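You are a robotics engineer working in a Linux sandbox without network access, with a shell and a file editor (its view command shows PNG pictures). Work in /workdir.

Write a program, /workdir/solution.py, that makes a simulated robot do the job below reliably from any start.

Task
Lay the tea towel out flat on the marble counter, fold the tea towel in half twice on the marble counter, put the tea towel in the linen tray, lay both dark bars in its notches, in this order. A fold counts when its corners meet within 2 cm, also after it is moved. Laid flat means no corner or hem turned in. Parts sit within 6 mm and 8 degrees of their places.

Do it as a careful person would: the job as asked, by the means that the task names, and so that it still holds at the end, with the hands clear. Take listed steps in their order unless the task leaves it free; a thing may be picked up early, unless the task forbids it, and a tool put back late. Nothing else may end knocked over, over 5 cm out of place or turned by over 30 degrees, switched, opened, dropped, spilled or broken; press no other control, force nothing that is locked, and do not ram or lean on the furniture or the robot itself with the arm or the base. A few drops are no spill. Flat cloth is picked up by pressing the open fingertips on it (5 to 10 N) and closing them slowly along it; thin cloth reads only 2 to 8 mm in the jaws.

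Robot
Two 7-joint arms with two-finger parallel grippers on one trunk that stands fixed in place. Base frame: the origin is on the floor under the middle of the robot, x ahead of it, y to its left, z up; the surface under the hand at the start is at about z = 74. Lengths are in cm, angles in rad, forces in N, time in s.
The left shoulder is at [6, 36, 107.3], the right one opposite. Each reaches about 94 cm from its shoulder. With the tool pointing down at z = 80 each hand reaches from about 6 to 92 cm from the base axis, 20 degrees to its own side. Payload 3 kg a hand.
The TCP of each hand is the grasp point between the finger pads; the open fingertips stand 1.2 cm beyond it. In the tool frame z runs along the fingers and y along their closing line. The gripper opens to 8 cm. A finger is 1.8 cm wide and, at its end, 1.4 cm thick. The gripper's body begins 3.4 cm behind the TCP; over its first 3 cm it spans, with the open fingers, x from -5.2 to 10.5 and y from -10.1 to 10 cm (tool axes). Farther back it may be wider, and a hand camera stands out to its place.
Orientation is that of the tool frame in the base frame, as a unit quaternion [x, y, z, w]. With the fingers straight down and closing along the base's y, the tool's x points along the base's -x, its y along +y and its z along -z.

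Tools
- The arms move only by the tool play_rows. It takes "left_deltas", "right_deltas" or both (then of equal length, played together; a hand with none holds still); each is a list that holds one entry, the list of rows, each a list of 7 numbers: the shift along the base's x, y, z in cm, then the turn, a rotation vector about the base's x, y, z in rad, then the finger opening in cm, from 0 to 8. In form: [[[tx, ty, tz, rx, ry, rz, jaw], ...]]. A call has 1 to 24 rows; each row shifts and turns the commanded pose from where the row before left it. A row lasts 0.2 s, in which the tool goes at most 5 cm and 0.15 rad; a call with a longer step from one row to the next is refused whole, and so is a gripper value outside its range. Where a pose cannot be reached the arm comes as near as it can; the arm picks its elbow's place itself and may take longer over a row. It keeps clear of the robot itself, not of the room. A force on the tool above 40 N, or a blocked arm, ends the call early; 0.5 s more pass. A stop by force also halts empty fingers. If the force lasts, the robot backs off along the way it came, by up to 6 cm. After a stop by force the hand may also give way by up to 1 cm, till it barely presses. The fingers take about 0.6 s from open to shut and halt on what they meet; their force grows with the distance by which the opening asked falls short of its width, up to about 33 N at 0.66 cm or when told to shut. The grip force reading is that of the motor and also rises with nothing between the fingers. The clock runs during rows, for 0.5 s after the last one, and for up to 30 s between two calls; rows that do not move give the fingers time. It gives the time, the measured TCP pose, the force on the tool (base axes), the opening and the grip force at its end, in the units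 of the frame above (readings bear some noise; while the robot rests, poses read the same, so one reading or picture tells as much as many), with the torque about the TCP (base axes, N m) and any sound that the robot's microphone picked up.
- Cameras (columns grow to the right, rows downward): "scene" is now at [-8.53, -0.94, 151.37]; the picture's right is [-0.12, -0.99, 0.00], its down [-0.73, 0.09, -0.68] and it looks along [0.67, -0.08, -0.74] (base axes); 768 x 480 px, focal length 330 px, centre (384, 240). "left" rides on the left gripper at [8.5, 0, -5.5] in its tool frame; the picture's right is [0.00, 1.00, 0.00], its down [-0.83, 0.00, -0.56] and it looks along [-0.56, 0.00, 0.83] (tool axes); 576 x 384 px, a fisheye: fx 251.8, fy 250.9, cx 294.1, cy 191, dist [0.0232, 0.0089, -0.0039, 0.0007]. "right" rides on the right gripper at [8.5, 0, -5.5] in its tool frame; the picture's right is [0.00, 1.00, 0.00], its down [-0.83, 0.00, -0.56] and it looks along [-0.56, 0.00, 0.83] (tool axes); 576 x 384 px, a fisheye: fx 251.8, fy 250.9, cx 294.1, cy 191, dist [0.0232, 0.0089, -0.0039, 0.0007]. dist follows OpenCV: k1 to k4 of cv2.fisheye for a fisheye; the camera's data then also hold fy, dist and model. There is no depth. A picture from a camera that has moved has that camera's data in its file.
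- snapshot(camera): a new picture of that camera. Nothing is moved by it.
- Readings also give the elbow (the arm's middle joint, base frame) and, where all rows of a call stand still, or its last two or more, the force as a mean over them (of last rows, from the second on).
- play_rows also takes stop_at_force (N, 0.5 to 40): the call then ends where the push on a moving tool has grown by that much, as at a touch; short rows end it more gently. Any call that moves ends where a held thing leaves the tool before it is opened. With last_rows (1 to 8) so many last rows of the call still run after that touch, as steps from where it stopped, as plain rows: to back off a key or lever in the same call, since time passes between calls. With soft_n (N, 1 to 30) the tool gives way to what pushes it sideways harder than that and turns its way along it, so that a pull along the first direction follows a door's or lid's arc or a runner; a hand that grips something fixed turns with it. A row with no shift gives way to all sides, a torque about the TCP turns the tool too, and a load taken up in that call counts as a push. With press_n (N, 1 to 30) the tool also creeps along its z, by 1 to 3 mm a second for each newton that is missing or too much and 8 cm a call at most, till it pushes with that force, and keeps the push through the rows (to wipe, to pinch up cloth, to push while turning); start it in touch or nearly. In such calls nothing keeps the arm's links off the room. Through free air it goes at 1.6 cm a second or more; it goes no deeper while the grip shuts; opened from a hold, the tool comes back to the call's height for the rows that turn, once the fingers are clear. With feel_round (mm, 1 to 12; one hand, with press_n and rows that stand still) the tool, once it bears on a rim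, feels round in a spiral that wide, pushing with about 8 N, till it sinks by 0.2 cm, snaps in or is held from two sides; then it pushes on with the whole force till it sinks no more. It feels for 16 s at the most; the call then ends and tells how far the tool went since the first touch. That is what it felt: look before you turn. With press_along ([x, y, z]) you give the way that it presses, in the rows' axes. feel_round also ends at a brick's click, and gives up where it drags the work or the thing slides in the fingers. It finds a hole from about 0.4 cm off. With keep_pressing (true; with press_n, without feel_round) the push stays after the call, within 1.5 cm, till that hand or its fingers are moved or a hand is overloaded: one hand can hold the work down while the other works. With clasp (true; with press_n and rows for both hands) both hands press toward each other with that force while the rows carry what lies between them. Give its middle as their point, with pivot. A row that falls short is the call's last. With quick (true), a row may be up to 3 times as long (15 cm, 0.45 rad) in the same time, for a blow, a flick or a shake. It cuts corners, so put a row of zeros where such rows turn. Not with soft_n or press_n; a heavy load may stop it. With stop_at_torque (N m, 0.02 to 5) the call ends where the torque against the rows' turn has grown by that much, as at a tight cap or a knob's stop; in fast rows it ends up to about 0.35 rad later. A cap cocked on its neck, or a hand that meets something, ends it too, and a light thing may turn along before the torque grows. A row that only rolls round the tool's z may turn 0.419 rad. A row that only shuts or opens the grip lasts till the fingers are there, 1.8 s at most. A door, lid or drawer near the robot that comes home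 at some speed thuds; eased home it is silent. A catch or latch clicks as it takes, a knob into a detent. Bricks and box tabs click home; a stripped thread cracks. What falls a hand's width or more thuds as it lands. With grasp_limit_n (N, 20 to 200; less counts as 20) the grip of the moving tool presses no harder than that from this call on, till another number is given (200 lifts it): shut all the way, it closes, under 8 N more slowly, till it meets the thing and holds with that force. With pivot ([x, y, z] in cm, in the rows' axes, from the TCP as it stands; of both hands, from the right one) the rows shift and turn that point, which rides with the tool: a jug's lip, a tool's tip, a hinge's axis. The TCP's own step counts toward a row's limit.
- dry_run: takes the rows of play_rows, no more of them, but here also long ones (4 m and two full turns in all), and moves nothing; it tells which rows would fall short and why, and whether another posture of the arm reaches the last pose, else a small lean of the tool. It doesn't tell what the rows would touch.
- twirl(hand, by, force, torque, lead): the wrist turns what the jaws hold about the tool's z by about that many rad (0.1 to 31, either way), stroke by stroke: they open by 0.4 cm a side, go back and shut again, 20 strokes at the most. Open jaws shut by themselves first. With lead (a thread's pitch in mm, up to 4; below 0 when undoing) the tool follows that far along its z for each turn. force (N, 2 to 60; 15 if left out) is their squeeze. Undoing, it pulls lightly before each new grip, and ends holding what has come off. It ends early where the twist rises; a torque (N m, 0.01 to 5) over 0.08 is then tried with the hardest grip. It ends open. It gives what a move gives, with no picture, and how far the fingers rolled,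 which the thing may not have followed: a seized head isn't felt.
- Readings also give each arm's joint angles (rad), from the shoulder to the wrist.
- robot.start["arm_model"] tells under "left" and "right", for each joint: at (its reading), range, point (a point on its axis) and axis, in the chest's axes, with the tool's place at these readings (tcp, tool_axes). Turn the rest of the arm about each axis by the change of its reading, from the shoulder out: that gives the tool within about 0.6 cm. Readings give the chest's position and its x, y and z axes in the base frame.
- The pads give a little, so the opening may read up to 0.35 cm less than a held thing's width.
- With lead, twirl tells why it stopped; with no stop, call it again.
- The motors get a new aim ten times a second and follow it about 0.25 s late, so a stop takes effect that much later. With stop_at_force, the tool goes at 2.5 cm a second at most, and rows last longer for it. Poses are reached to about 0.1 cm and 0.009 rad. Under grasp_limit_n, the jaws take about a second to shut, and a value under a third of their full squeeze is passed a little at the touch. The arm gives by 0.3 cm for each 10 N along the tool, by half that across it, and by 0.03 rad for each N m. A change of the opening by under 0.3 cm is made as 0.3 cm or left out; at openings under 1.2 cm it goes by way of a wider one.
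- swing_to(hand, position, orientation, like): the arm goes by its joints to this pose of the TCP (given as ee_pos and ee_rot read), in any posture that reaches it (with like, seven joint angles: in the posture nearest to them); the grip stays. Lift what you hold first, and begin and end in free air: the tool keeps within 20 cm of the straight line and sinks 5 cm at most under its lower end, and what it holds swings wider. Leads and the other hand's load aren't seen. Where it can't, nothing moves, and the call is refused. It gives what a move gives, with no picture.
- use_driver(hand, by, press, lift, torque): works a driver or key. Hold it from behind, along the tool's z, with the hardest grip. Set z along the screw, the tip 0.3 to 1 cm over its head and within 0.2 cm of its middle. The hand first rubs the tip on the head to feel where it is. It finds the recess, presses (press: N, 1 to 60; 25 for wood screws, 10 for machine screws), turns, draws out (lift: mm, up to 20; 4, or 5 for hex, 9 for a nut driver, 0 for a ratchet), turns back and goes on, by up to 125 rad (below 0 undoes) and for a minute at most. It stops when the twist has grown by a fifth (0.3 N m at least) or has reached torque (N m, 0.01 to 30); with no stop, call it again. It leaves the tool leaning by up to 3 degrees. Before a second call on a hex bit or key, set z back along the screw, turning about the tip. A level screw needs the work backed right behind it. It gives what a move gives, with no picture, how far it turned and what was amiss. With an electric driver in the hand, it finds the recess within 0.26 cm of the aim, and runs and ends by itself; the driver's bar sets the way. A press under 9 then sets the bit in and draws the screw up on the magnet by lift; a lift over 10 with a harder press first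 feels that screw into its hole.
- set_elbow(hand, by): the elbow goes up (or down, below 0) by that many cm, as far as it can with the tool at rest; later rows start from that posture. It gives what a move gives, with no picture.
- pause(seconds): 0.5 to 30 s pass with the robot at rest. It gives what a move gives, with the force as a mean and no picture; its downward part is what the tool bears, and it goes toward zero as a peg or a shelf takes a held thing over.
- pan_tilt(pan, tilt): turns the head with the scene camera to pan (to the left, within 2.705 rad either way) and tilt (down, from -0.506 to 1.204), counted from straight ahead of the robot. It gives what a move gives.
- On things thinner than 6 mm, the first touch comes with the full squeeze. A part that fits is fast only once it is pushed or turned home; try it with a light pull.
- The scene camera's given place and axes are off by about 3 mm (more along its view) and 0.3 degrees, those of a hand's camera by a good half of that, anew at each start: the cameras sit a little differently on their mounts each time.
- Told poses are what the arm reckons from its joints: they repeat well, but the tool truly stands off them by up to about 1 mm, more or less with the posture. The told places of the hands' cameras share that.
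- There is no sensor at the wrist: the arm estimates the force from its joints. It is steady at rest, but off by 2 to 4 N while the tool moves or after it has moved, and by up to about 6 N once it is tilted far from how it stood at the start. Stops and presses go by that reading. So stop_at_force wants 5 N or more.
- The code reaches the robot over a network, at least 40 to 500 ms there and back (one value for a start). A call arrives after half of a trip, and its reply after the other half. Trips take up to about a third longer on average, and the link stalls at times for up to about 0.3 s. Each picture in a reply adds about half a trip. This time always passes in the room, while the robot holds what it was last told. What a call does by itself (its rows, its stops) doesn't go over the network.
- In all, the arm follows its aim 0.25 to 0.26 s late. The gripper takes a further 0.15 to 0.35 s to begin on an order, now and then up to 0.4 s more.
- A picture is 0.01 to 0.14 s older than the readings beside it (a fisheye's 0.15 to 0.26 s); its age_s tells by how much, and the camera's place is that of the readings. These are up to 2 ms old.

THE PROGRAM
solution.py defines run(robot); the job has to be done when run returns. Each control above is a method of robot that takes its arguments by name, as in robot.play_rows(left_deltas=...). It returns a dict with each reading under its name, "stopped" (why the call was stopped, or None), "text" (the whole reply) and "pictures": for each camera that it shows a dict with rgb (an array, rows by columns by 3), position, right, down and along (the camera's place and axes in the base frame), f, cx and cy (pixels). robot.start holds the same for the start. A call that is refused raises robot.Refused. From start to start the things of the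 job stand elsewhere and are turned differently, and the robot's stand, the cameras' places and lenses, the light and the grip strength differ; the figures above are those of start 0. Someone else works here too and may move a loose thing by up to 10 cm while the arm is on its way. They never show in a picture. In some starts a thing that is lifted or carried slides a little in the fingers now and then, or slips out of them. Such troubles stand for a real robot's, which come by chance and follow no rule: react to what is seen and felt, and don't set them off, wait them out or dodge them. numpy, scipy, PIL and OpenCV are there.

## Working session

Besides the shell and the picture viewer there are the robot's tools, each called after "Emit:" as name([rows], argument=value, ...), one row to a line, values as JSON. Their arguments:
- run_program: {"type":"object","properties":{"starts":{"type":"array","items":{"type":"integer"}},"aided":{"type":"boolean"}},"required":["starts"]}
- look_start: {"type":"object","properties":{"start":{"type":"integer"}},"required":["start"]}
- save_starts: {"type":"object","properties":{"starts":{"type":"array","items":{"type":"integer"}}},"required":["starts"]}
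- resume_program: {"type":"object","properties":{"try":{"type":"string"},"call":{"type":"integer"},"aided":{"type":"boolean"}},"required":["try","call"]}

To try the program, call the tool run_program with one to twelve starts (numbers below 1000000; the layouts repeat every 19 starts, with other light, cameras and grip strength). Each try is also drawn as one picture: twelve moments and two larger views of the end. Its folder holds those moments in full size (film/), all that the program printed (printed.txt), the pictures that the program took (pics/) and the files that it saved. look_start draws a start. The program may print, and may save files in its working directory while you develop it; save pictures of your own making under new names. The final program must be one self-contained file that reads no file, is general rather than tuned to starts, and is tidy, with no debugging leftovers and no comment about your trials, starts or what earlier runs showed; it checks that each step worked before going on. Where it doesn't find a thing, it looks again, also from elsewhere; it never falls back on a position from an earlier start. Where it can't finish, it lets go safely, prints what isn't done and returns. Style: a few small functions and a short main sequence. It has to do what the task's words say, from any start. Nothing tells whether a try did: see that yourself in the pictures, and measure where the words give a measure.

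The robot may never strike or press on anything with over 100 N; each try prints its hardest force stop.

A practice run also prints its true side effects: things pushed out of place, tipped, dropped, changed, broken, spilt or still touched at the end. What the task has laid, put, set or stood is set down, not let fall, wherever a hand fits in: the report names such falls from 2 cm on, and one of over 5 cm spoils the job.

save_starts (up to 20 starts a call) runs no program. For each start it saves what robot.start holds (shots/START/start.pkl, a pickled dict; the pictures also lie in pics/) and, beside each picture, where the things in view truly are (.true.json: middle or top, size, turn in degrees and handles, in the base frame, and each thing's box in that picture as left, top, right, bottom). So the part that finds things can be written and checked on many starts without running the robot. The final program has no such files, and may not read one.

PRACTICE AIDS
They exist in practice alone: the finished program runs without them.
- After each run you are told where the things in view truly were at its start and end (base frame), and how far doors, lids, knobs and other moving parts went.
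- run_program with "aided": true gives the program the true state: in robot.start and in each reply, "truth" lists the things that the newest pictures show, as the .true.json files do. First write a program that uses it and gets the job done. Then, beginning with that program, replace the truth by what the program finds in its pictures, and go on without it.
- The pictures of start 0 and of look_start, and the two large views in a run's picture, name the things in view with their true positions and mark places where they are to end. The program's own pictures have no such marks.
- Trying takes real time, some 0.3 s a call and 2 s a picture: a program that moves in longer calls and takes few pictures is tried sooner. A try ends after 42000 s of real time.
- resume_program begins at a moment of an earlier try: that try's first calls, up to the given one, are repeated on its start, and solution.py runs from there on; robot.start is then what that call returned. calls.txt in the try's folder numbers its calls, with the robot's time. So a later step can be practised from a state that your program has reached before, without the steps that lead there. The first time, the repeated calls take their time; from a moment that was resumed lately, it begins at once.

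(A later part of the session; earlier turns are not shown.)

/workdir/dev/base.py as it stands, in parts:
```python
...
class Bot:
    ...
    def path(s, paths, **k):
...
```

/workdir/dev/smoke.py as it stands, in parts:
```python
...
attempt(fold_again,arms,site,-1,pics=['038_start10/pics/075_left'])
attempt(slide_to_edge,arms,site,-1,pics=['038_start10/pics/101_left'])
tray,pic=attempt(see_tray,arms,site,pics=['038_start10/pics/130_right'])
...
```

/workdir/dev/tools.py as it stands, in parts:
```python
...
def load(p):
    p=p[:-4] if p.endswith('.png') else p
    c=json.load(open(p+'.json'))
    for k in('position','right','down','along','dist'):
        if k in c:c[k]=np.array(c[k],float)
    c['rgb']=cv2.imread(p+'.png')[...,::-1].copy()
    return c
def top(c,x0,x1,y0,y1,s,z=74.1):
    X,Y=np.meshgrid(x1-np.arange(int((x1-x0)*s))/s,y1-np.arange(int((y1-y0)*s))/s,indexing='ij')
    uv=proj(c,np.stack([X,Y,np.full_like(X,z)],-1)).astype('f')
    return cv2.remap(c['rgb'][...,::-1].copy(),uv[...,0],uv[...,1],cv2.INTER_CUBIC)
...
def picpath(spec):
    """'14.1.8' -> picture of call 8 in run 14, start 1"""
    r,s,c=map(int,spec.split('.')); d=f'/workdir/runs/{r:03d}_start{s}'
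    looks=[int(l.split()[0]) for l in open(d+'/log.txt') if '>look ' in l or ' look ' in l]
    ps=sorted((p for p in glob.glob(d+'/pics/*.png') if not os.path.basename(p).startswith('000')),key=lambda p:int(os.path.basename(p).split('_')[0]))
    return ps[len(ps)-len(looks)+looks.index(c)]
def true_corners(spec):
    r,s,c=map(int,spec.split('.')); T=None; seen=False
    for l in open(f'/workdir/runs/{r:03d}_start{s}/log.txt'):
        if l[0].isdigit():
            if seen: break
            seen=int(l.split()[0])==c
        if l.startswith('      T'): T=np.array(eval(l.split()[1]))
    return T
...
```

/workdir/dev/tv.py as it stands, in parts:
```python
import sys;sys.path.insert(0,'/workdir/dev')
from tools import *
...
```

View /workdir/v/a.png

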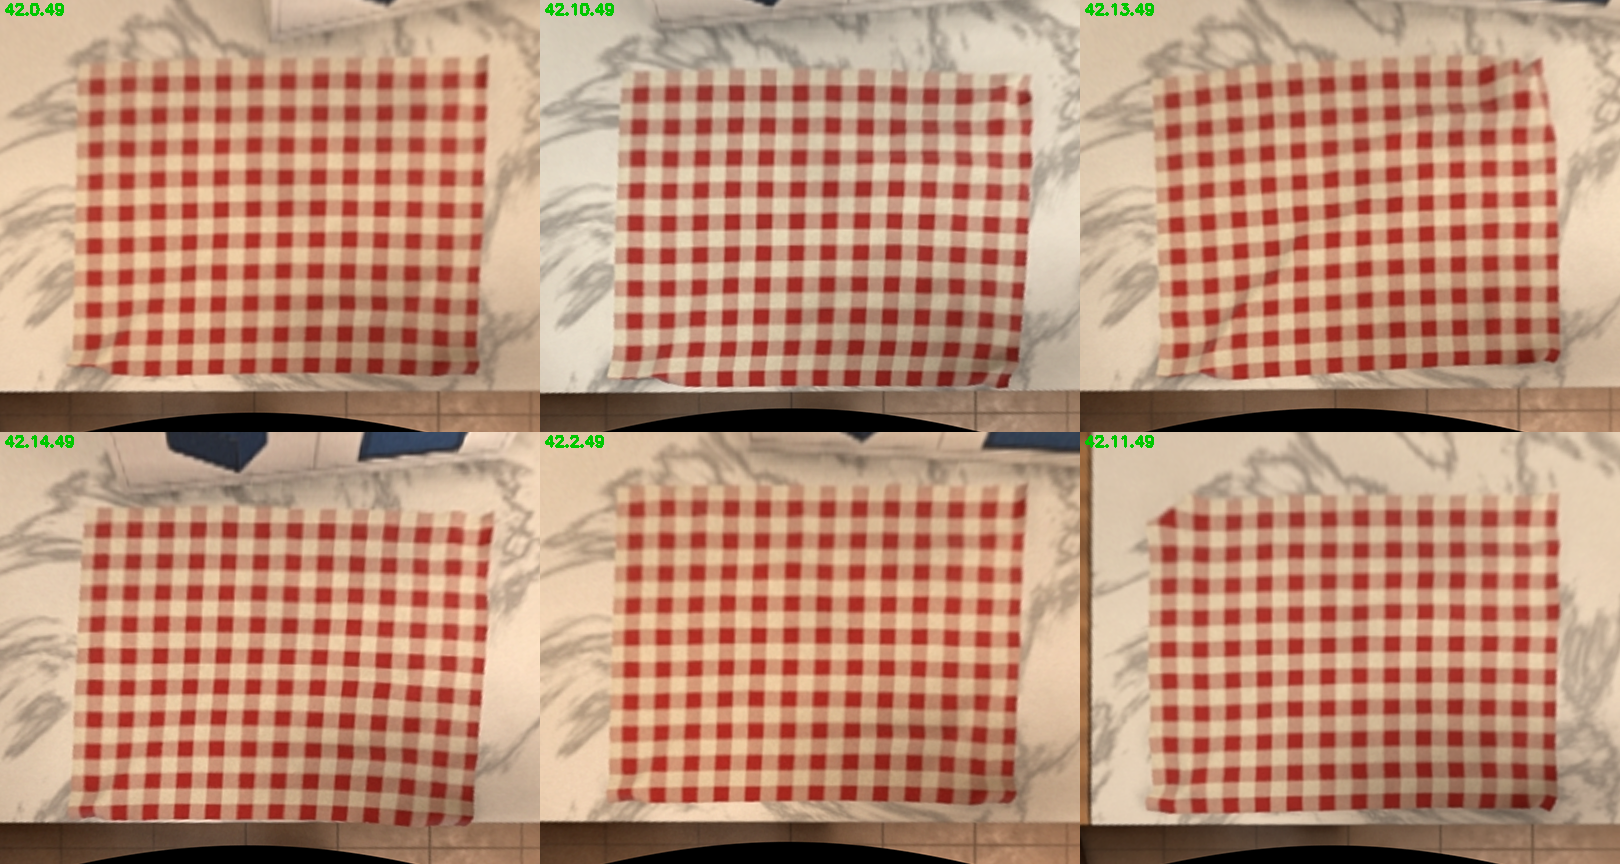

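```bash
cd /workdir; for s in 2 4 11; do echo == $s; awk '/fold_once/{p=1} /lay_bars/{p=0} p' runs/042_start$s/log.txt | grep -v '^      [YB]' | cut -c1-170 | awk '/^ *T/{if($0!=t){t=$0; n=1};next} /pinch>grip|release>grip|slip_off|in_order|press|take_corners>grip|feel|see_cloth/{if(n)print t; n=0; print}' | sed 's/fold_again>//; s/slide_to_edge/slide/; s/view>see_cloth>//' | grep -v touch_down ; done
```

```text
== 2
79 [184] fold_once>pinch>press L[59.9,31.5,75.4] F[-1,2,7] o1.38 R[59.3,-8.7,75.4] F[0,-2,7] o1.35
      T [[43.2,34.7,74.1],[43.2,-10.7,74.1],[75.0,-11.7,74.9],[75.7,33.7,74.2]] 0.93 75.7
80 [189] fold_once>pinch>grip L[59.9,31.5,75.4] F[0,2,7] o0.23 R[59.2,-8.7,75.4] F[-1,-2,7] o0.4
      T [[45.4,35.7,74.1],[45.7,-9.8,74.1],[46.5,-10.5,74.3],[46.6,35.0,74.1]] 0.49 77.0
84 [201] fold_once>release>grip L[61.4,32.6,76.8] F[2,2,1] o6.03 R[61.5,-7.6,76.7] F[-2,-2,0] o6.0
      T [[45.4,35.7,74.1],[45.7,-9.8,74.2],[46.5,-10.5,74.3],[46.6,35.0,74.1]] 0.49 75.6
88 [0] see_strip>look left
   in_order [[45.3,35.6],[45.3,-10.2],[62.9,-9.9],[63.1,35.0]] sides [45.8,17.6,44.8,17.8]
91 [217] fold_end>pinch>press L[53.8,-7.6,75.4] F[0,-2,12] o1.3
      T [[45.3,35.1,74.1],[46.4,-10.2,74.1],[47.6,-10.8,74.1],[46.5,34.4,74.1]] 0.5 75.6
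92 [223] fold_end>pinch>grip L[53.8,-7.5,75.4] F[1,1,10] o0.65
      T [[45.2,35.4,74.1],[46.9,30.0,77.5],[47.8,29.7,74.7],[46.5,34.7,74.1]] 0.25 80.1
95 [231] fold_end>release>grip L[53.7,32.9,76.6] F[0,0,2] o7.05
      T [[45.1,35.4,74.1],[45.9,36.1,75.4],[46.9,35.6,75.9],[46.5,34.7,74.1]] 0.26 76.7
98 [0] slide>look left
   in_order [[45.3,36.3],[45.3,13.3],[63.5,13.3],[63.5,36.3]] sides [23.0,18.2,23.0,18.2]
101 [246] slide>press L[48.5,3.6,75.6] F[0,3,6] o7.97
      T [[37.2,3.0,73.4],[37.0,3.9,75.1],[38.0,4.4,75.8],[38.5,3.6,73.8]] 0.26 76.7
104 [0] slide>look left
   in_order [[37.0,3.3],[54.7,-10.8],[66.0,3.5],[47.8,17.6]] sides [22.6,18.2,23.1,18.0]
      T [[37.2,3.0,75.4],[37.4,3.9,76.4],[38.1,4.6,76.4],[38.6,3.6,74.8]] 0.26 76.7
110 [264] take_corners>grip R[39.2,3.4,75.3] F[2,-2,3] o0.45
      T [[73.8,-46.0,82.3],[74.3,-45.4,82.7],[74.9,-44.8,81.9],[74.1,-45.4,81.0]] 0.22 82.7
115 [279] lay_in_tray>feel R[75.6,-47.0,77.5] F[0,0,2] o0.45
      T [[75.3,-47.3,79.3],[75.8,-46.6,79.6],[76.4,-46.0,78.8],[75.6,-46.7,78.0]] 0.23 79.6
116 [280] lay_in_tray>slip_off>grip R[75.5,-47.0,77.5] F[1,1,1] o1.45
      T [[74.9,-46.6,79.2],[76.3,-46.9,79.7],[76.9,-46.3,78.9],[75.8,-46.4,78.0]] 0.23 79.7
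117 [282] lay_in_tray>slip_off R[78.1,-49.0,77.5] F[-1,0,-1] o1.45
      T [[78.3,-49.8,78.0],[78.7,-49.2,78.4],[79.4,-48.5,77.7],[78.4,-48.9,77.5]] 0.24 78.4
118 [283] lay_in_tray>slip_off>rise>move R[78.2,-49.1,88.0] F[0,-2,0] o1.45
      T [[79.3,-50.2,76.3],[80.4,-50.3,75.0],[80.5,-49.7,74.9],[79.0,-49.0,76.0]] 0.25 77.4
122 [0] check_stowed>look right
   in_order [[58.7,-31.6],[57.1,-49.8],[79.9,-50.4],[79.9,-33.8]] sides [18.3,22.8,16.7,21.3]
== 4
85 [214] fold_once>pinch>press L[56.6,33.9,75.3] F[2,-1,6] o1.36 R[59.6,-6.2,75.4] F[-1,0,8] o1.28
      T [[40.3,35.6,74.7],[43.6,-9.7,74.1],[75.9,-8.1,74.1],[71.9,37.2,74.1]] 0.92 75.9
86 [220] fold_once>pinch>grip L[56.6,33.8,75.3] F[1,-1,7] o0.38 R[59.6,-6.2,75.4] F[-2,0,8] o0.52
      T [[45.7,36.2,74.7],[45.7,-9.2,74.1],[46.2,-9.8,74.1],[46.7,35.5,74.1]] 0.49 77.0
90 [231] fold_once>release>grip L[61.5,33.4,76.8] F[1,-1,1] o6.03 R[61.5,-6.8,76.8] F[-1,0,0] o6.0
      T [[45.7,36.2,74.7],[45.8,-9.2,74.1],[46.2,-9.8,74.2],[46.7,35.5,74.1]] 0.5 75.6
94 [0] see_strip>look left
   in_order [[45.1,35.7],[45.1,-9.6],[62.7,-9.6],[62.7,35.4]] sides [45.3,17.6,44.9,17.6]
97 [248] fold_end>pinch>press L[53.8,-7.1,75.3] F[0,-3,10] o1.22
      T [[45.7,35.6,74.7],[46.6,-9.6,74.1],[47.4,-10.2,74.1],[46.7,34.9,74.1]] 0.49 76.0
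98 [254] fold_end>pinch>grip L[53.8,-7.0,75.3] F[0,-1,10] o0.64
      T [[45.6,36.3,74.7],[46.9,29.7,76.4],[47.7,29.5,74.7],[46.6,35.7,74.1]] 0.25 78.7
101 [263] fold_end>release>grip L[53.6,33.1,76.6] F[1,-2,-1] o6.99
      T [[45.6,36.4,74.5],[45.8,36.3,75.7],[46.5,36.3,75.2],[46.6,35.7,74.1]] 0.26 77.2
104 [0] slide>look left
   in_order [[45.2,36.4],[44.8,13.9],[62.9,13.9],[62.9,36.5]] sides [22.6,18.1,22.6,17.7]
107 [279] slide>press L[48.6,4.3,75.5] F[2,1,4] o7.95
      T [[36.4,6.9,72.4],[35.9,7.0,74.6],[36.5,7.2,74.4],[37.5,7.2,72.6]] 0.26 77.1
110 [0] slide>look left
   in_order [[35.7,6.5],[52.2,-8.8],[64.1,4.6],[47.2,19.8]] sides [22.4,17.9,22.7,17.6]
      T [[36.4,6.9,72.4],[35.9,7.0,74.6],[36.5,7.1,74.4],[37.5,7.2,72.6]] 0.26 77.2
113 [291] slide>press L[48.5,4.2,75.6] F[1,1,3] o7.95
      T [[36.5,5.7,73.1],[36.4,5.8,75.0],[36.9,5.9,74.8],[37.6,6.1,73.2]] 0.26 77.1
116 [0] slide>look left
   in_order [[36.3,5.1],[53.0,-9.3],[64.5,4.5],[47.1,19.0]] sides [22.1,18.0,22.6,17.6]
      T [[36.6,5.7,75.8],[37.3,5.6,77.1],[37.5,5.7,76.8],[37.7,6.1,75.2]] 0.26 77.1
122 [310] take_corners>grip R[39.1,5.1,75.3] F[-1,2,2] o0.46
      T [[74.5,-45.3,83.1],[74.6,-45.7,83.3],[74.8,-45.5,82.5],[74.8,-45.0,81.8]] 0.21 83.3
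127 [328] lay_in_tray>feel R[75.8,-47.1,77.6] F[-1,0,3] o0.43
      T [[76.0,-46.4,80.2],[76.1,-46.9,80.4],[76.3,-46.6,79.6],[76.3,-46.1,78.9]] 0.23 80.4
128 [329] lay_in_tray>slip_off>grip R[75.8,-47.1,77.5] F[0,-1,1] o1.45
      T [[75.6,-46.1,80.6],[77.1,-47.4,80.6],[76.8,-47.0,79.9],[76.0,-46.4,78.8]] 0.23 80.6
129 [331] lay_in_tray>slip_off R[78.4,-49.2,77.6] F[-2,1,-1] o1.45
      T [[78.4,-48.8,80.5],[80.0,-50.0,80.3],[79.7,-49.1,79.7],[78.5,-48.8,78.8]] 0.24 80.5
130 [333] lay_in_tray>slip_off>rise>move R[78.4,-49.2,87.9] F[0,0,-1] o1.45
      T [[81.5,-51.2,77.5],[81.8,-52.0,77.2],[81.8,-51.9,75.5],[80.4,-49.8,76.8]] 0.25 77.6
134 [0] check_stowed>look right
   in_order [[60.0,-35.1],[59.4,-52.6],[83.0,-52.3],[81.0,-35.2]] sides [17.5,23.6,17.3,20.9]
== 11
79 [199] fold_once>pinch>press L[58.4,27.8,75.4] F[-1,0,5] o1.16 R[59.2,-12.5,75.4] F[0,-2,7] o1.42
      T [[42.8,30.5,74.4],[42.7,-14.6,74.5],[75.2,-15.2,74.4],[72.1,28.3,74.1]] 0.92 75.6
80 [201] fold_once>pinch>grip L[58.4,27.8,75.4] F[0,1,5] o0.21 R[59.2,-12.5,75.4] F[-3,-2,7] o0.21
      T [[45.1,30.7,75.1],[45.0,-14.1,74.5],[46.1,-15.1,74.3],[47.7,29.1,74.5]] 0.48 77.0
84 [212] fold_once>release>grip L[60.9,28.1,76.8] F[0,0,2] o5.96 R[61.0,-12.1,76.7] F[-1,-1,-1] o5.98
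      T [[45.1,30.7,75.0],[45.0,-14.1,74.5],[46.1,-15.1,74.3],[47.6,29.1,74.5]] 0.5 75.5
88 [0] see_strip>look left
   in_order [[44.5,30.5],[44.9,-14.8],[62.4,-14.5],[62.1,30.1]] sides [45.3,17.5,44.6,17.6]
91 [228] fold_end>pinch>press L[53.4,-12.3,75.4] F[-1,-3,9] o1.39
      T [[45.0,30.0,75.0],[45.7,-14.6,74.9],[46.9,-15.4,74.1],[47.6,28.5,74.5]] 0.48 75.8
92 [230] fold_end>pinch>grip L[53.4,-12.2,75.4] F[-2,-2,10] o0.44
      T [[44.9,30.8,74.6],[45.6,25.6,77.4],[47.4,24.3,74.9],[47.3,29.2,74.3]] 0.25 78.0
95 [238] fold_end>release>grip L[53.0,27.9,76.6] F[-2,0,0] o7.04
      T [[44.9,30.8,74.3],[44.7,30.9,75.3],[45.7,30.9,75.7],[47.3,29.2,74.2]] 0.25 76.3
98 [0] slide>look left
   in_order [[44.6,31.5],[44.6,8.6],[62.2,8.6],[62.2,31.1]] sides [22.9,17.6,22.5,17.6]
101 [253] slide>press L[47.9,-1.1,75.6] F[-1,1,3] o7.97
      T [[36.9,4.2,69.8],[36.1,4.2,70.3],[36.2,4.5,71.2],[38.2,4.8,72.2]] 0.25 76.2
104 [0] slide>look left
   in_order [[33.7,4.4],[49.5,-12.4],[62.2,0.1],[46.8,16.5]] sides [23.1,17.8,22.4,17.9]
      T [[36.9,4.2,69.9],[36.1,4.2,70.3],[36.2,4.5,71.2],[38.1,4.8,72.2]] 0.25 76.2
107 [265] slide>press L[48.0,-1.1,75.6] F[-1,0,2] o7.97
      T [[36.5,0.4,71.8],[35.9,0.3,72.6],[36.3,0.5,73.2],[38.5,1.3,73.4]] 0.26 76.0
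110 [0] slide>look left
   in_order [[34.8,0.5],[52.6,-14.2],[63.8,-0.4],[46.5,14.1]] sides [23.0,17.7,22.6,17.8]
      T [[36.5,0.4,71.8],[35.9,0.3,72.5],[36.3,0.5,73.2],[38.5,1.3,73.4]] 0.26 76.0
113 [276] slide>press L[48.0,-0.9,75.6] F[-2,1,3] o8.0
      T [[36.6,-0.4,72.8],[36.2,-0.5,73.5],[36.7,-0.7,74.3],[38.9,0.5,73.9]] 0.26 76.0
116 [0] slide>look left
   in_order [[35.6,-0.2],[53.6,-14.6],[64.4,-0.4],[46.7,13.5]] sides [23.0,17.8,22.5,17.6]
      T [[36.3,-0.5,75.4],[36.1,-0.5,75.6],[36.9,-0.7,76.3],[40.1,0.3,74.6]] 0.26 76.3
122 [298] take_corners>grip R[38.7,-0.3,75.2] F[-1,1,0] o0.52
      T [[73.8,-55.9,82.8],[73.9,-55.8,83.2],[73.9,-56.4,82.5],[74.5,-55.4,79.2]] 0.19 83.2
127 [315] lay_in_tray>feel R[75.7,-57.0,77.5] F[-2,-1,1] o0.49
      T [[75.4,-57.0,79.7],[75.5,-56.9,80.2],[75.5,-57.5,79.4],[76.0,-56.4,76.2]] 0.2 80.2
128 [316] lay_in_tray>slip_off>grip R[75.7,-57.0,77.5] F[-2,-1,0] o1.4
      T [[75.3,-56.8,79.8],[75.8,-57.1,80.2],[75.9,-57.8,79.5],[76.1,-56.5,76.3]] 0.2 80.2
129 [318] lay_in_tray>slip_off R[78.3,-59.0,77.4] F[-2,-1,0] o1.41
      T [[78.1,-58.9,79.7],[78.6,-58.8,80.0],[78.5,-59.7,79.4],[78.5,-58.3,76.2]] 0.23 80.0
130 [319] lay_in_tray>slip_off>rise>move R[78.3,-59.0,88.0] F[0,-1,-1] o1.4
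      T [[81.1,-61.3,76.0],[81.7,-61.9,75.8],[81.4,-61.7,74.9],[79.0,-59.0,76.2]] 0.23 78.2
134 [0] check_stowed>look right
   in_order [[60.9,-44.9],[58.0,-62.5],[82.7,-61.8],[77.9,-45.2]] sides [17.8,24.7,17.3,17.1]
135 [328] put_down>release>grip L[50.0,34.0,103.9] F[-2,0,1] o4.01 R[66.4,-52.1,100.0] F[-1,-1,-1] o3.97
```

```bash
cd /workdir; python - <<'EOF'
import sys;sys.path.insert(0,'/workdir/dev')
from tools import *
ims=[]
for s,cs in ((2,(88,98,104,122)),(4,(94,104,116,134)),(11,(88,98,116,134))):
    for c in cs:
        spec=f'42.{s}.{c}'; T=true_corners(spec); m=T.mean(0); cam=load(picpath(spec))
        if c==cs[0]: im=top(cam,m[0]-6,m[0]+24,m[1]-25,m[1]+25,10,74.4)
        else: im=top(cam,m[0]-(24 if c==cs[3] else 4),m[0]+(6 if c==cs[3] else 26),m[1]-(8 if c==cs[3] else 18 if c==cs[2] else 6),m[1]+(28 if c==cs[3] else 18 if c==cs[2] else 30),10,75 if c!=cs[3] else 75.7)
        im=np.clip(im.astype('f')*200/np.percentile(im,80),0,255).astype('u1'); cv2.putText(im,spec,(4,14),0,.5,(0,200,0),2); ims.append(im)
cv2.imwrite('v/a.png',np.vstack([np.hstack(ims[i:i+4]) for i in (0,4,8)]))
EOF
```

```text
Traceback (most recent call last):
  File "<stdin>", line 10, in <module>
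ValueError: all the input array dimensions except for the concatenation axis must match exactly, but along dimension 0, the array at index 0 has size 300 and the array at index 1 has size 299
```

View /workdir/v/a.png

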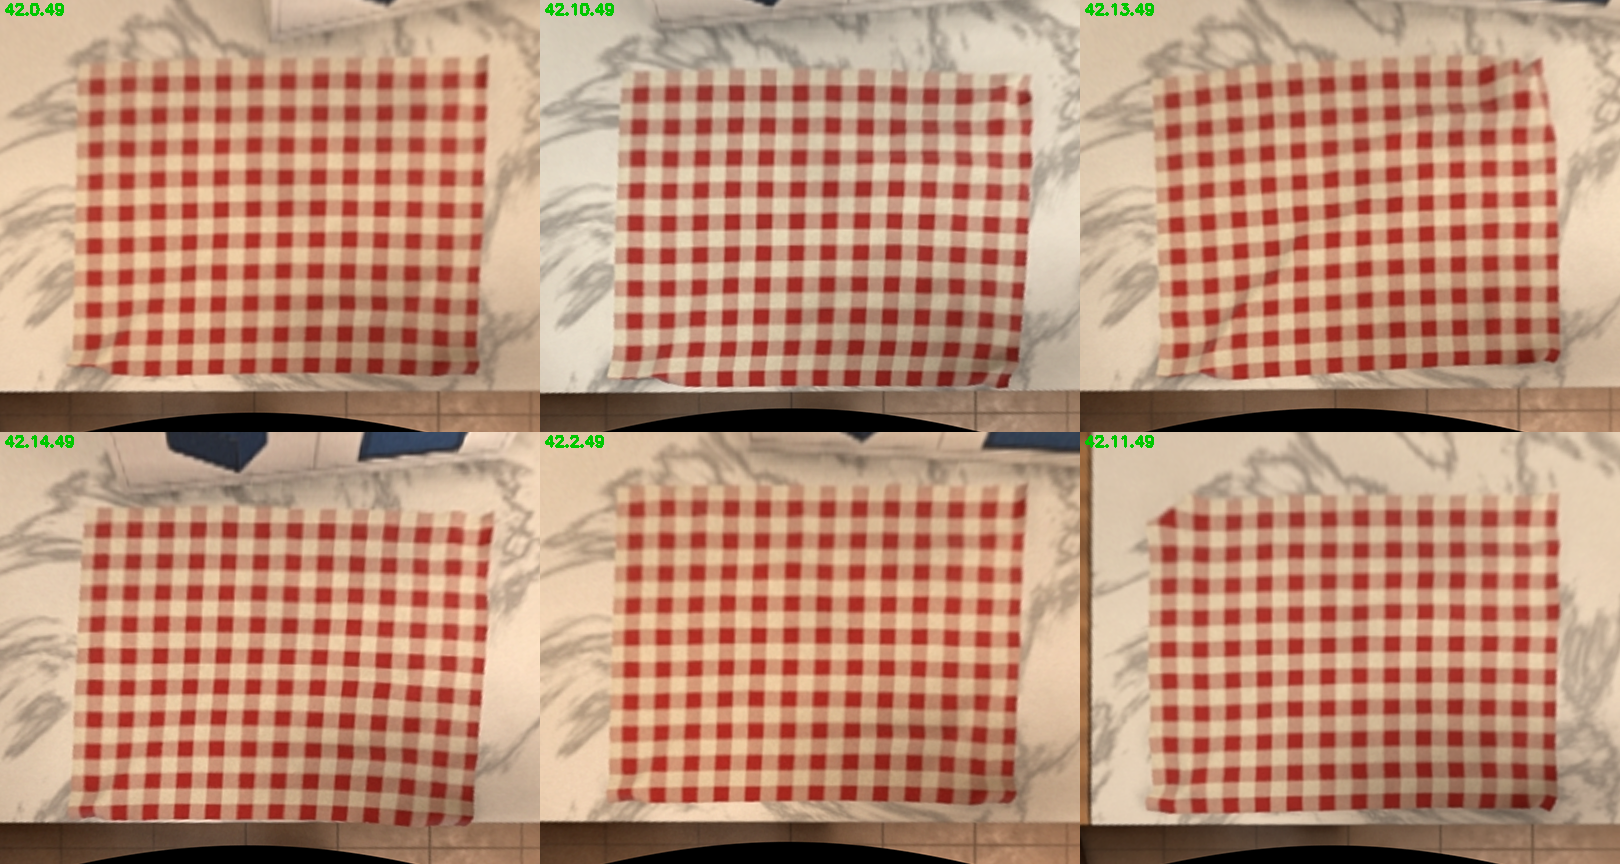

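```bash
cd /workdir; python - <<'EOF'
import sys;sys.path.insert(0,'/workdir/dev')
from tools import *
ims=[]
for s,cs in ((2,(88,98,104,122)),(4,(94,104,116,134)),(11,(88,98,116,134))):
    for c in cs:
        spec=f'42.{s}.{c}'; T=true_corners(spec); m=T.mean(0).round(); cam=load(picpath(spec))
        if c==cs[0]: im=top(cam,m[0]-6,m[0]+24,m[1]-25,m[1]+25,10,74.4)
        else: im=top(cam,m[0]-(25 if c==cs[3] else 2),m[0]+(5 if c==cs[3] else 28),m[1]-(8 if c==cs[3] else 18 if c==cs[2] else 30),m[1]+(28 if c==cs[3] else 18 if c==cs[2] else 6),10,75 if c!=cs[3] else 75.7)
        im=np.clip(im.astype('f')*200/np.percentile(im,80),0,255).astype('u1'); cv2.putText(im,spec,(4,14),0,.5,(0,200,0),2); ims.append(im)
cv2.imwrite('v/a.png',np.vstack([np.hstack(ims[i:i+4]) for i in (0,4,8)]))
EOF
```

```text
(no output)
```

View /workdir/v/a.png

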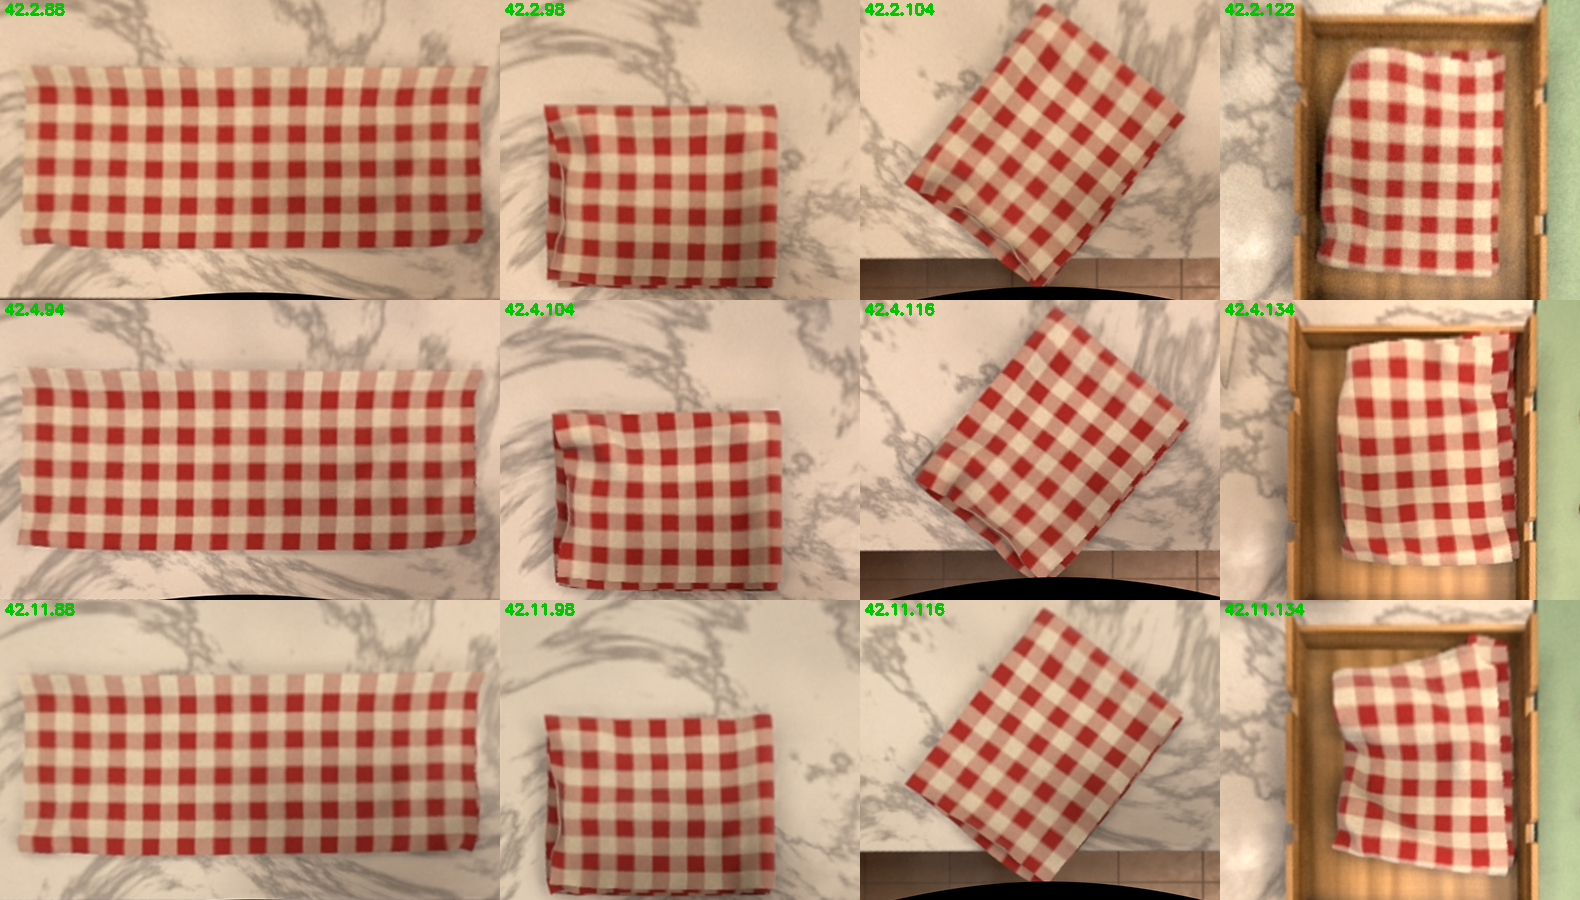

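```bash
cd /workdir; for d in runs/0{17,18,19,20,21,22,23,24,25,26,27,28,29,30,31,32,33,34,35,36,37,38,39,40,41}_start*; do echo "$(basename $d) $(grep '^V *=' $d/solution.py | tail -1 | cut -c1-130) | $(awk '{print $3}' $d/log.txt | grep -o '^[a-z_]*' | uniq | tr '\n' ' ' | cut -c1-60) | $(grep '^      T' $d/log.txt | tail -1 | cut -c9-100)"; done; cat dev/x14.py | head -90
```

```text
017_start10 V = dict(pinch=(2.4,4.4), end=(2.2,77,0), rel=[(0,0,5,1)]) | move spinch move look move look  | [[70.6,36.1,75.0],[70.7,-8.3,74.2],[70.6,-8.2,74.1],[67.9,36.7,74.2]] 0.51 75.5
018_start10 V = dict(pinch=(2.4,4.4), end=(2.3,77), pinch2=(3.5,5.5), end2=(4.5,77.5)) | move spinch move  | [[45.0,36.0,74.1],[47.7,-7.3,79.5],[80.6,-9.1,74.1],[79.8,36.2,74.3]] 0.98 79.5
019_start10 V = dict(pinch=(3.5,5.5), end=(2.3,77), pinch2=(4.5,6.5), end2=(5.5,77.5)) | move spinch move look grip move look move spinch move look m | [[66.7,-6.5,75.1],[66.6,-5.8,74.7],[68.6,-8.2,74.1],[67.6,-4.3,77.8]] 0.26 78.6
020_start10 V = dict(w=5, inset=2.3, lean=0, w2=6) | move look spinch look move look move grip move look move loo | [[65.8,20.0,74.1],[65.6,20.6,75.0],[67.3,20.1,74.3],[65.7,21.4,76.2]] 0.25 77.5
021_start10 V = dict(w=6, inset=2.3, lean=0, w2=8, wait=3, lift=2.5, depth=4.5) | move spinch move rest look move grip move look spinch move l | [[86.8,-44.9,75.4],[83.0,-39.5,76.1],[80.4,-39.5,74.9],[84.8,-45.5,75.7]] 0.22 79.0
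022_start10 V = dict(pull=5, w=4.8, w2=5, lean=(12,18)) | move mpinch move grip move look move look mpinch look grip l | [[63.7,23.5,74.5],[65.8,22.4,75.1],[66.9,21.3,74.3],[63.3,23.8,74.8]] 0.27 76.8
023_start10 V = dict(w=4.8, d=2.8, hands=dict(left=(2.6,-180,-12), right=(14.4,0,18)), end=(3.5,77.5), off=8.3, tw=8, depth=6.2) | move mpinch look grip transfer  | [[90.3,-38.7,76.0],[85.6,-46.8,76.8],[88.4,-44.4,78.9],[88.3,-42.4,78.8]] 0.25 79.0
024_start10 V = dict(w=4.8, d=2.8, hands=dict(left=(8.3,0,0)), end=(3.5,77.0), off=8.3, tw=8, depth=6.2) | move mpinch look grip transfer  | [[88.9,-38.1,74.4],[71.1,-36.8,75.4],[90.3,-41.6,78.9],[90.2,-43.7,75.9]] 0.24 79.4
025_start10 V = dict(w=5, hands=dict(left=(2.4,-180,-15), right=(12.2,0,24))) | move mpinch look grip look move look  | [[64.7,23.8,74.9],[63.7,22.1,74.2],[67.9,17.9,74.3],[64.6,23.2,75.2]] 0.27 77.8
026_start10 V = dict(w=5, hands=dict(right=(10.5,0,0))) | move mpinch look line  | [[52.9,27.8,75.1],[52.8,12.8,74.1],[62.8,22.1,74.1],[63.9,27.1,74.5]] 0.13 97.9
027_start10 V = dict(w=5, f=7, hands=dict(left=(2.4,-180,-15), right=(12.2,0,24))) | move mpinch rest look grip move look  | [[65.1,20.9,75.8],[64.4,19.3,74.8],[66.3,18.1,74.3],[64.9,20.6,75.9]] 0.26 77.4
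028_start10 V = dict(w=5, f=10, hands=dict(left=(2.4,-180,-12), right=(15.2,0,18))) | move mpinch rest look in  | [[64.8,32.8,76.5],[64.8,30.7,77.1],[67.4,30.2,78.5],[65.2,33.3,77.5]] 0.06 99.7
029_start10 V = dict(w=7, f=10, hands=dict(left=(2.4,-180,-12), right=(13.6,0,20))) | move mpinch rest look in  | [[65.1,33.1,76.9],[65.4,31.6,77.6],[65.8,31.1,77.1],[65.3,34.1,77.7]] 0.05 99.9
030_start10 V = dict(w=7, f=10, at=(2.4,13.6), lean=(16,16), off=0.7, z=77) | move mpinch rest look grip move look  | [[69.2,14.5,74.1],[69.3,15.2,74.1],[67.2,18.1,74.1],[66.1,15.5,74.1]] 0.28 77.2
031_start10 V = dict(w=7, f=10, at=(2.4,15), lean=(16,16), off=0.7, z=78.5) | move mpinch rest look grip move look  | [[68.5,15.5,74.1],[68.6,15.7,74.2],[68.4,16.9,74.1],[66.0,16.4,74.1]] 0.26 77.4
032_start10 V = dict(x=8.3, list=[(3,5,14,.5,0),(3,5,7,.5,1),(3,5,14,.5,1),(3.6,5.6,10,.5,1),(4.2,3.4,14,.4,0)]) | move grip move look move grip move grip move look move grip  | [[65.8,49.4,75.0],[65.6,6.1,74.1],[60.0,5.2,74.3],[57.2,41.0,74.2]] 0.5 76.1
033_start10 V = dict(d=3, h=91, depth=5.5, tw=8) | move sweep look grip transfer  | [[84.7,-28.5,75.0],[86.7,-29.9,74.9],[86.3,-28.8,75.5],[86.3,-29.8,75.8]] 0.26 77.4
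034_start10 V = dict(x=8.3, depth=4.2, tw=6.5, f=10, end=(0,77)) | sweep look move rest look move rest move grip move look  | [[82.1,-28.1,75.1],[83.4,-36.5,74.9],[83.8,-33.2,74.9],[83.2,-28.5,74.9]] 0.23 79.2
035_start10 V = dict(x=7, depth=5.5, tw=8, f=10, end=(0,77)) | sweep look move rest look move rest move grip move look  | [[83.9,-29.5,74.9],[85.7,-33.8,74.9],[85.7,-30.5,74.9],[85.5,-31.1,75.1]] 0.24 78.2
036_start10 V = dict(x=7, depth=3.2, tw=5.5, f=7, end=(0,77)) | sweep look move rest look move rest move grip move look  | [[82.3,-28.2,75.0],[84.5,-30.9,74.9],[84.6,-30.0,75.0],[84.4,-30.2,75.5]] 0.24 78.3
037_start10  | move  | [[47.8,39.8,74.1],[59.5,34.5,74.1],[73.6,47.8,74.1],[64.0,48.0,74.3]] 0.23 80.9
038_start10 V = dict(steps=[first,second,slide,carry], h=3.3, y=10.5, lean=55) | first second slide carry  | [[78.8,-36.8,75.8],[83.6,-47.1,76.0],[83.3,-47.2,74.9],[73.7,-36.0,75.3]] 0.23 79.9
039_start10 V = dict(steps=[slide,carry], h=5, lean=60, A=38, e=3.5) | slide carry  | [[60.9,-47.5,74.9],[61.7,-47.6,75.7],[61.6,-46.5,76.7],[63.0,-44.0,74.9]] 0.25 76.9
040_start10 V = dict(steps=[slide,clamp,carry], h=4, lean=65, A=142, yaw=52, e=4.2) | slide clamp carry  | [[85.1,-45.9,76.3],[85.4,-47.2,75.9],[85.5,-47.1,74.9],[84.5,-44.9,76.0]] 0.25 78.1
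041_start10 V = dict(steps=[closed,carry], d=5, A=38, yaw=-52, e=4.5) | closed  | [[59.7,26.6,76.8],[58.8,27.5,77.8],[59.1,28.5,78.6],[59.5,23.6,76.2]] 0.08 102.5
CLEAR, SPAN, TRIES, INSET, HEM_DEPTH = 0.10, 41.0, 3, 1.7, 2.7
def T(robot): return np.array([t for t in robot.truth if t["name"] == "tea towel"][0]["own_corners"])
def tell2(robot, tag):
    t = T(robot); builtins.print(tag, np.round(t - t[2], 1).tolist(), t[2], [x for x in robot.truth if x["name"] == "tea towel"][0]["top_z"])
def sweep(arms, hand, edge, depth, w, force=10, step=.5):
    arms.jaw[hand] = w
    arms.move(**{hand: [over(hand, edge._replace(at=edge.at + (depth - w / 2) * edge.inward), z) for z in (79.5, 77.6, 76.2)]})
    widths = np.linspace(w, 1.4, round((w - 1.4) / step) + 1); d = (widths[0] - widths[1]) / 2
    arms.play({hand: [[0] * 6 + [w]] * 4 + [[*edge.inward * d, 0, 0, 0, 0, j] for j in widths[1:]]}, press_n=force)
    arms.grip(0, hand)
def mpinch(arms, w, force=7, **spots):
    arms.jaw.update(dict.fromkeys(spots, w))
    arms.move(**{h: [raised(s, z) for z in (78.5, 77.1, 76.2)] for h, s in spots.items()})
    widths = np.linspace(w, 1.4, round((w - 1.4) / .7) + 1)[1:]
    arms.play({h: [[0] * 6 + [w]] * 4 + [[0] * 6 + [j] for j in widths] for h in spots}, press_n=force)
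    arms.grip(0, *spots)
F = 45.4; site = Site(45.2, 51.2, 84.5, 14.2)
def first(robot, arms):
    a, b = np.array([76.2, 32.3]), np.array([49.5, -6.0]); d = unit(a - b)
    arms.jaw.update(left=0, right=0)
    arms.move(left=[pose(a, z, 0) for z in (84, 78.5, 77, 76)], right=[pose(b, z, 0) for z in (84, 78.5, 77, 76)])
    arms.play({h: [[0] * 7] * 4 + [[*d * s * .2, 0, 0, 0, 0, 0]] * 5 for h, s in zip(HANDS, (1, -1))}, press_n=5)
    arms.move(**{h: [arms.here(h, 84)] for h in HANDS})
    t = T(robot)[:, :2]; w = 4.8; arms.jaw.update(left=w, right=w)
    along = unit(t[2] - t[3]); l, r = t[3] + 17.5 * unit(t[0] - t[3]), t[2] + 17.5 * unit(t[1] - t[2])
    S = {"left": pose(l + 2.5 * along, 84, heading(along)), "right": pose(r - 2.5 * along, 84, heading(-along))}
    arms.move(**{h: [s] for h, s in S.items()}); mpinch(arms, w, **S); builtins.print(arms.opening("left"), arms.opening("right"))
    y, x = (arms.at("left")[1] + arms.at("right")[1]) / 2, arms.at("left")[0]; span = arms.at("left")[1] - arms.at("right")[1]
    arms.move(step=3, **abreast(y, span, (x, 94, 0), (F - 2, 94, 0))); arms.rest(1); tell2(robot, "hang")
    arms.move(step=2.5, **abreast(y, span, (F + 3, 90.5, 0), (F + 11, 87.5, 0), (F + 17, 83, 0), (F + 21, 76.8, 0)))
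    arms.grip(6, *HANDS); arms.move(**{h: [arms.here(h, 88)] for h in HANDS}); tell2(robot, "fold1")
def second(robot, arms):
    t = T(robot)[:, :2]; edge = Edge((t[1] + t[2]) / 2 + (8.5, 0), way(0), way(90)); arms.jaw["left"] = 5
    arms.move(left=[arms.here("left", 92), over("left", edge, 88)], right=[parked(site, "right")] * 2)
    sweep(arms, "left", edge, 3, 5); p = arms.at("left"); o = arms.opening("left")
    go = lambda *pts: arms.move(step=2.5, left=[pose((x, y), z, 0) for y, z in pts]); x = p[0]
    go((p[1] + 3, 80), (p[1] + 9, 87), (p[1] + 20, 91)); builtins.print(o, arms.opening("left"))
    t = T(robot); end = t[[0, 3], 1].mean(); x = t[[0, 3], 0].mean() + 8.5
    go((end - 14, 87), (end - 7, 81)); t = T(robot); end = t[[0, 3], 1].mean()
    go((end - 2.7, 76.6)); arms.look("left")
    arms.grip(7, "left"); go((end - 2, 88)); tell2(robot, "fold2")
    arms.move(left=[parked(site, "left")], right=[pose((F + 2, 12), 96, 0)]); arms.look("right")
def slide(robot, arms):
    c = T(robot)[:, :2].mean(0); p = c + 12 * way(-52); goal = np.array([F - V["h"] + 12, 4]); arms.jaw["right"] = 8
    arms.move(right=[pose(p, z, -26) for z in (82, 78, 76.3)]); n = int(np.linalg.norm(goal - p) / 1.2) + 1
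    arms.play({"right": [[0] * 6 + [8]] * 4 + [[*(goal - p) / n, 0, 0, 0, np.radians(52) / n, 8]] * n}, press_n=4)
    arms.move(right=[arms.here("right", 88)]); tell2(robot, "slid")
def clamp(robot, arms):
    y = T(robot)[:, 1].mean(); L = V["lean"]; arms.jaw["right"] = 8; d, n = way(L - 90), way(L)
    tcp = lambda x, z, w: np.array([F + x, z]) - 1.2 * d + w / 2 * n
    P = lambda q: pose((q[0], y), q[1], 90, L); q = tcp(-1.2, 69.6, 8)
    arms.move(right=[pose((F - 2, y), 90, 90, 20), P(q - 7 * d)]); arms.look("right")
    arms.move(step=2, right=[P(q)])
    W = [(-1.2, 69.6, 8), (-1.3, 70.6, 7), (-1.6, 71.7, 6), (-1.9, 72.7, 5), (-1.9, 73.5, 4), (-1.2, 73.7, 3.4), (-.6, 73.8, 2.8), (-.6, 74.0, 2), (-.6, 74.1, 1.4)]
    arms.jaw["right"] = 0; arms.play({"right": [[(tcp(*b) - tcp(*a))[0], 0, (tcp(*b) - tcp(*a))[1], 0, 0, 0, b[2]] for a, b in zip(W, W[1:])]}); arms.grip(0, "right"); arms.look("right"); tell2(robot, "clamped")
    arms.move(step=2.5, right=[pose((F, y), 81, 90, L - 10), pose((F + 5, y), 93, 90, 20), pose((F + 14, y), 104, 90)])
def closed(robot, arms):
    c = T(robot)[:, :2].mean(0); u = way(128); edge = Edge(c - 27.3 * u, -left_of(u), u); arms.jaw["right"] = 8
    arms.move(right=[over("right", edge, 88)]); arms.look("right"); sweep(arms, "right", edge, V["d"], V["d"] + 2.5); arms.look("right"); p = arms.at("right")[:2]; yaw = arms.here("right")[3]
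    arms.move(step=2.5, right=[pose(p, 81, yaw), pose(p + 4 * u, 93, yaw), pose(p + 9 * u, 104, yaw)])
def carry(robot, arms):
    arms.rest(.5); arms.look("right")
    builtins.print(arms.opening("right"), (T(robot) - arms.at("right")).round(1).tolist()); tx, ty = 73.5, -37
    A = V["A"]; c = np.array([tx, ty]) - 14.25 * way(A); Q = lambda s, z: pose(c + s * way(A), z, V["yaw"])
    arms.move(step=3, right=[Q(35, 106), Q(35, 102.5)]); arms.rest(.5)
    arms.move(step=2, right=[Q(26, 100), Q(16, 93), Q(9, 85), Q(V["e"], 77.8)]); tell2(robot, "down"); arms.look("right")
    arms.grip(5, "right"); arms.move(right=[Q(V["e"], 88), pose((tx - 8, ty), 100, 0)]); tell2(robot, "up3"); arms.look("right")
def trial(robot):
    arms = Arms(robot)
    for step in V["steps"]: step(robot, arms)
```

```bash
cd /workdir; for s in 0 1 2 4 6 7 9 10 11 13 14 15; do awk -v s=$s '/hem_mate>view>see_cloth>look/{n++; if(n<=2){c=$1; getline a; while(a !~ /corners/){ if(a ~ /^      T/) t=a; getline a}; print s"."c, t, substr(a,11,150)}} /^      T/{t=$0}' runs/042_start$s/log.txt | sed 's/  */ /g; s/, /,/g'; done | head -30
```

```text
0.31 T [[73.1,38.4,79.6],[56.1,0.4,74.4],[79.6,-14.3,74.1],[51.0,19.7,74.1]] 0.52 80.9 [([56.0,0.3],61,(1,1),0.037),([50.8,19.6],-59,(0,0),0.045),([80.8,-15.1],167,(0,0),0.112),([81.5,18.5],155,(0,0),0.13)]
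1.33 T [[62.9,46.9,78.6],[47.5,19.6,74.1],[62.6,-2.0,74.1],[47.3,27.1,74.1]] 0.4 81.8 [([63.2,-2.6],137,(1,0),0.073),([43.5,20.1],62,(1,1),0.121),([68.1,7.8],-127,(0,0),0.125),([69.4,52.9],-96,(0,0),0.128),([45.
1.52 T [[62.8,46.8,78.7],[47.5,19.2,74.1],[64.6,-3.2,74.1],[48.7,25.3,74.2]] 0.4 81.8 [([43.7,21.1],-57,(0,1),0.114),([67.0,18.8],150,(0,0),0.126),([66.5,-4.0],148,(0,0),0.128),([66.3,23.9],151,(0,0),0.139)]
2.31 T [[68.4,43.2,79.7],[52.2,4.5,74.3],[74.0,-9.7,74.1],[46.4,24.6,74.1]] 0.52 81.1 [([51.8,4.4],63,(1,1),0.041),([45.9,24.8],-59,(0,0),0.054),([72.5,-10.3],46,(0,0),0.102),([72.3,47.8],-36,(0,0),0.131)]
4.37 T [[68.2,44.3,80.9],[52.7,5.8,74.1],[65.8,-11.6,74.1],[43.8,27.5,74.1]] 0.58 81.0 [([43.8,27.2],-62,(0,0),0.048),([65.6,-11.6],120,(1,0),0.049),([52.6,5.4],-29,(1,1),0.084),([71.0,47.6],-14,(0,0),0.125),([72
6.32 T [[66.5,36.7,76.9],[53.8,3.0,74.4],[68.5,-7.0,74.1],[50.3,25.1,74.1]] 0.39 81.8 [([53.5,2.6],64,(1,1),0.042),([47.1,23.7],31,(1,0),0.103),([64.3,-8.7],0,(0,0),0.125),([71.8,12.3],151,(0,0),0.126),([75.4,-
6.114 T [[68.0,33.9,79.4],[47.0,7.7,74.5],[71.7,-8.9,78.0],[54.9,11.2,74.1]] 0.33 81.3 [([46.9,7.6],57,(1,1),0.04),([71.1,12.6],139,(0,0),0.115)]
7.31 T [[58.7,33.4,79.8],[49.8,-6.1,74.1],[55.4,-18.8,74.1],[41.9,14.6,74.1]] 0.39 81.1 [([42.1,14.4],-60,(0,0),0.043),([52.3,-16.6],-30,(1,1),0.098),([65.5,16.7],147,(0,0),0.13),([47.2,-4.3],-53,(0,0),0.134),([59
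7.48 T [[58.6,33.4,79.8],[45.1,-3.0,74.1],[61.4,-18.5,74.1],[42.2,14.7,74.1]] 0.33 81.1 [([42.4,14.8],-58,(0,0),0.041),([45.1,-3.2],58,(1,1),0.046),([62.9,-18.2],121,(0,0),0.127),([53.2,-17.9],68,(1,0),0.13),([63.
9.31 T [[57.4,48.0,80.3],[46.5,10.4,74.3],[55.6,-4.3,74.4],[38.0,31.8,74.1]] 0.4 80.9 [([37.6,31.7],-62,(0,0),0.04),([60.6,-2.8],-159,(0,0),0.098),([45.5,10.6],-35,(0,1),0.114),([49.8,-0.9],93,(0,0),0.116),([55.
9.50 T [[57.5,48.0,80.3],[41.5,14.9,74.3],[56.5,-7.2,74.1],[43.4,27.5,74.1]] 0.43 80.9 [([41.4,14.5],53,(1,1),0.027),([43.3,27.3],-55,(0,0),0.038),([65.2,1.4],-139,(0,0),0.106),([55.4,-8.7],32,(0,0),0.112),([66.1
10.31 T [[73.4,47.2,80.6],[59.9,9.1,74.6],[75.5,-5.3,74.5],[50.8,29.4,74.4]] 0.44 81.4 [([50.7,29.7],-58,(0,0),0.041),([59.9,9.2],83,(1,1),0.076),([76.6,-5.5],77,(1,0),0.095),([67.4,-1.2],-18,(0,1),0.135)]
10.74 T [[73.5,48.0,79.9],[56.5,13.8,74.1],[72.7,-6.3,74.1],[53.8,27.8,74.1]] 0.49 81.1 [([53.6,27.9],-53,(0,0),0.035),([72.5,-6.3],15,(1,0),0.111),([77.1,-5.3],-171,(0,0),0.12),([53.0,13.0],-43,(0,1),0.122),([79.
11.31 T [[68.7,33.6,78.0],[53.0,-4.4,74.4],[70.0,-17.0,75.4],[43.9,17.7,74.9]] 0.46 80.7 [([43.4,17.6],-60,(0,0),0.048),([52.8,-4.6],64,(1,1),0.049),([71.5,-17.7],99,(0,0),0.095),([64.5,32.7],-127,(0,0),0.128)]
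13.31 T [[78.3,47.0,80.3],[64.4,8.6,74.5],[78.9,-4.7,74.1],[55.7,29.4,74.1]] 0.45 81.2 [([55.5,29.4],-61,(0,0),0.048),([64.3,8.4],66,(1,1),0.058),([83.7,-4.4],99,(1,0),0.125),([72.4,-2.2],78,(0,0),0.139)]
13.72 T [[78.5,47.7,79.9],[62.7,10.8,74.5],[83.2,-4.1,74.1],[58.6,28.2,74.1]] 0.45 81.0 [([58.4,28.1],-55,(0,0),0.045),([62.6,10.4],62,(1,1),0.055),([71.4,-0.6],-29,(0,1),0.118),([83.9,24.3],158,(0,0),0.124),([79.
14.31 T [[73.1,51.4,79.7],[59.3,11.5,74.3],[69.9,-2.5,74.1],[52.3,32.2,74.1]] 0.43 81.1 [([52.1,32.0],-59,(0,0),0.037),([59.0,11.4],77,(1,1),0.057),([73.0,-2.5],166,(0,0),0.12),([80.5,37.6],163,(0,0),0.125)]
14.74 T [[73.1,51.3,80.2],[50.9,18.1,74.2],[70.8,-2.8,75.1],[55.6,33.4,74.1]] 0.48 80.6 [([50.7,18.2],58,(1,1),0.041),([55.6,33.5],-69,(0,0),0.069),([70.3,-3.0],52,(1,0),0.075),([77.8,7.0],-137,(0,0),0.116),([77.7
15.37 T [[78.3,50.6,79.7],[74.9,17.9,74.9],[78.8,5.2,74.6],[63.4,24.1,74.1]] 0.31 81.1 [([63.1,24.8],61,(0,0),0.091),([80.6,4.2],155,(1,0),0.128),([79.3,54.1],-30,(0,0),0.135),([66.7,12.7],63,(0,0),0.139)]
15.56 T [[78.4,50.6,79.8],[76.3,16.8,74.5],[80.6,4.4,74.5],[65.2,22.4,74.1]] 0.31 81.4 [([64.8,23.5],62,(0,0),0.105),([83.9,2.5],152,(0,0),0.127),([76.8,2.4],33,(1,0),0.134),([68.3,12.1],52,(0,0),0.136)]
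```

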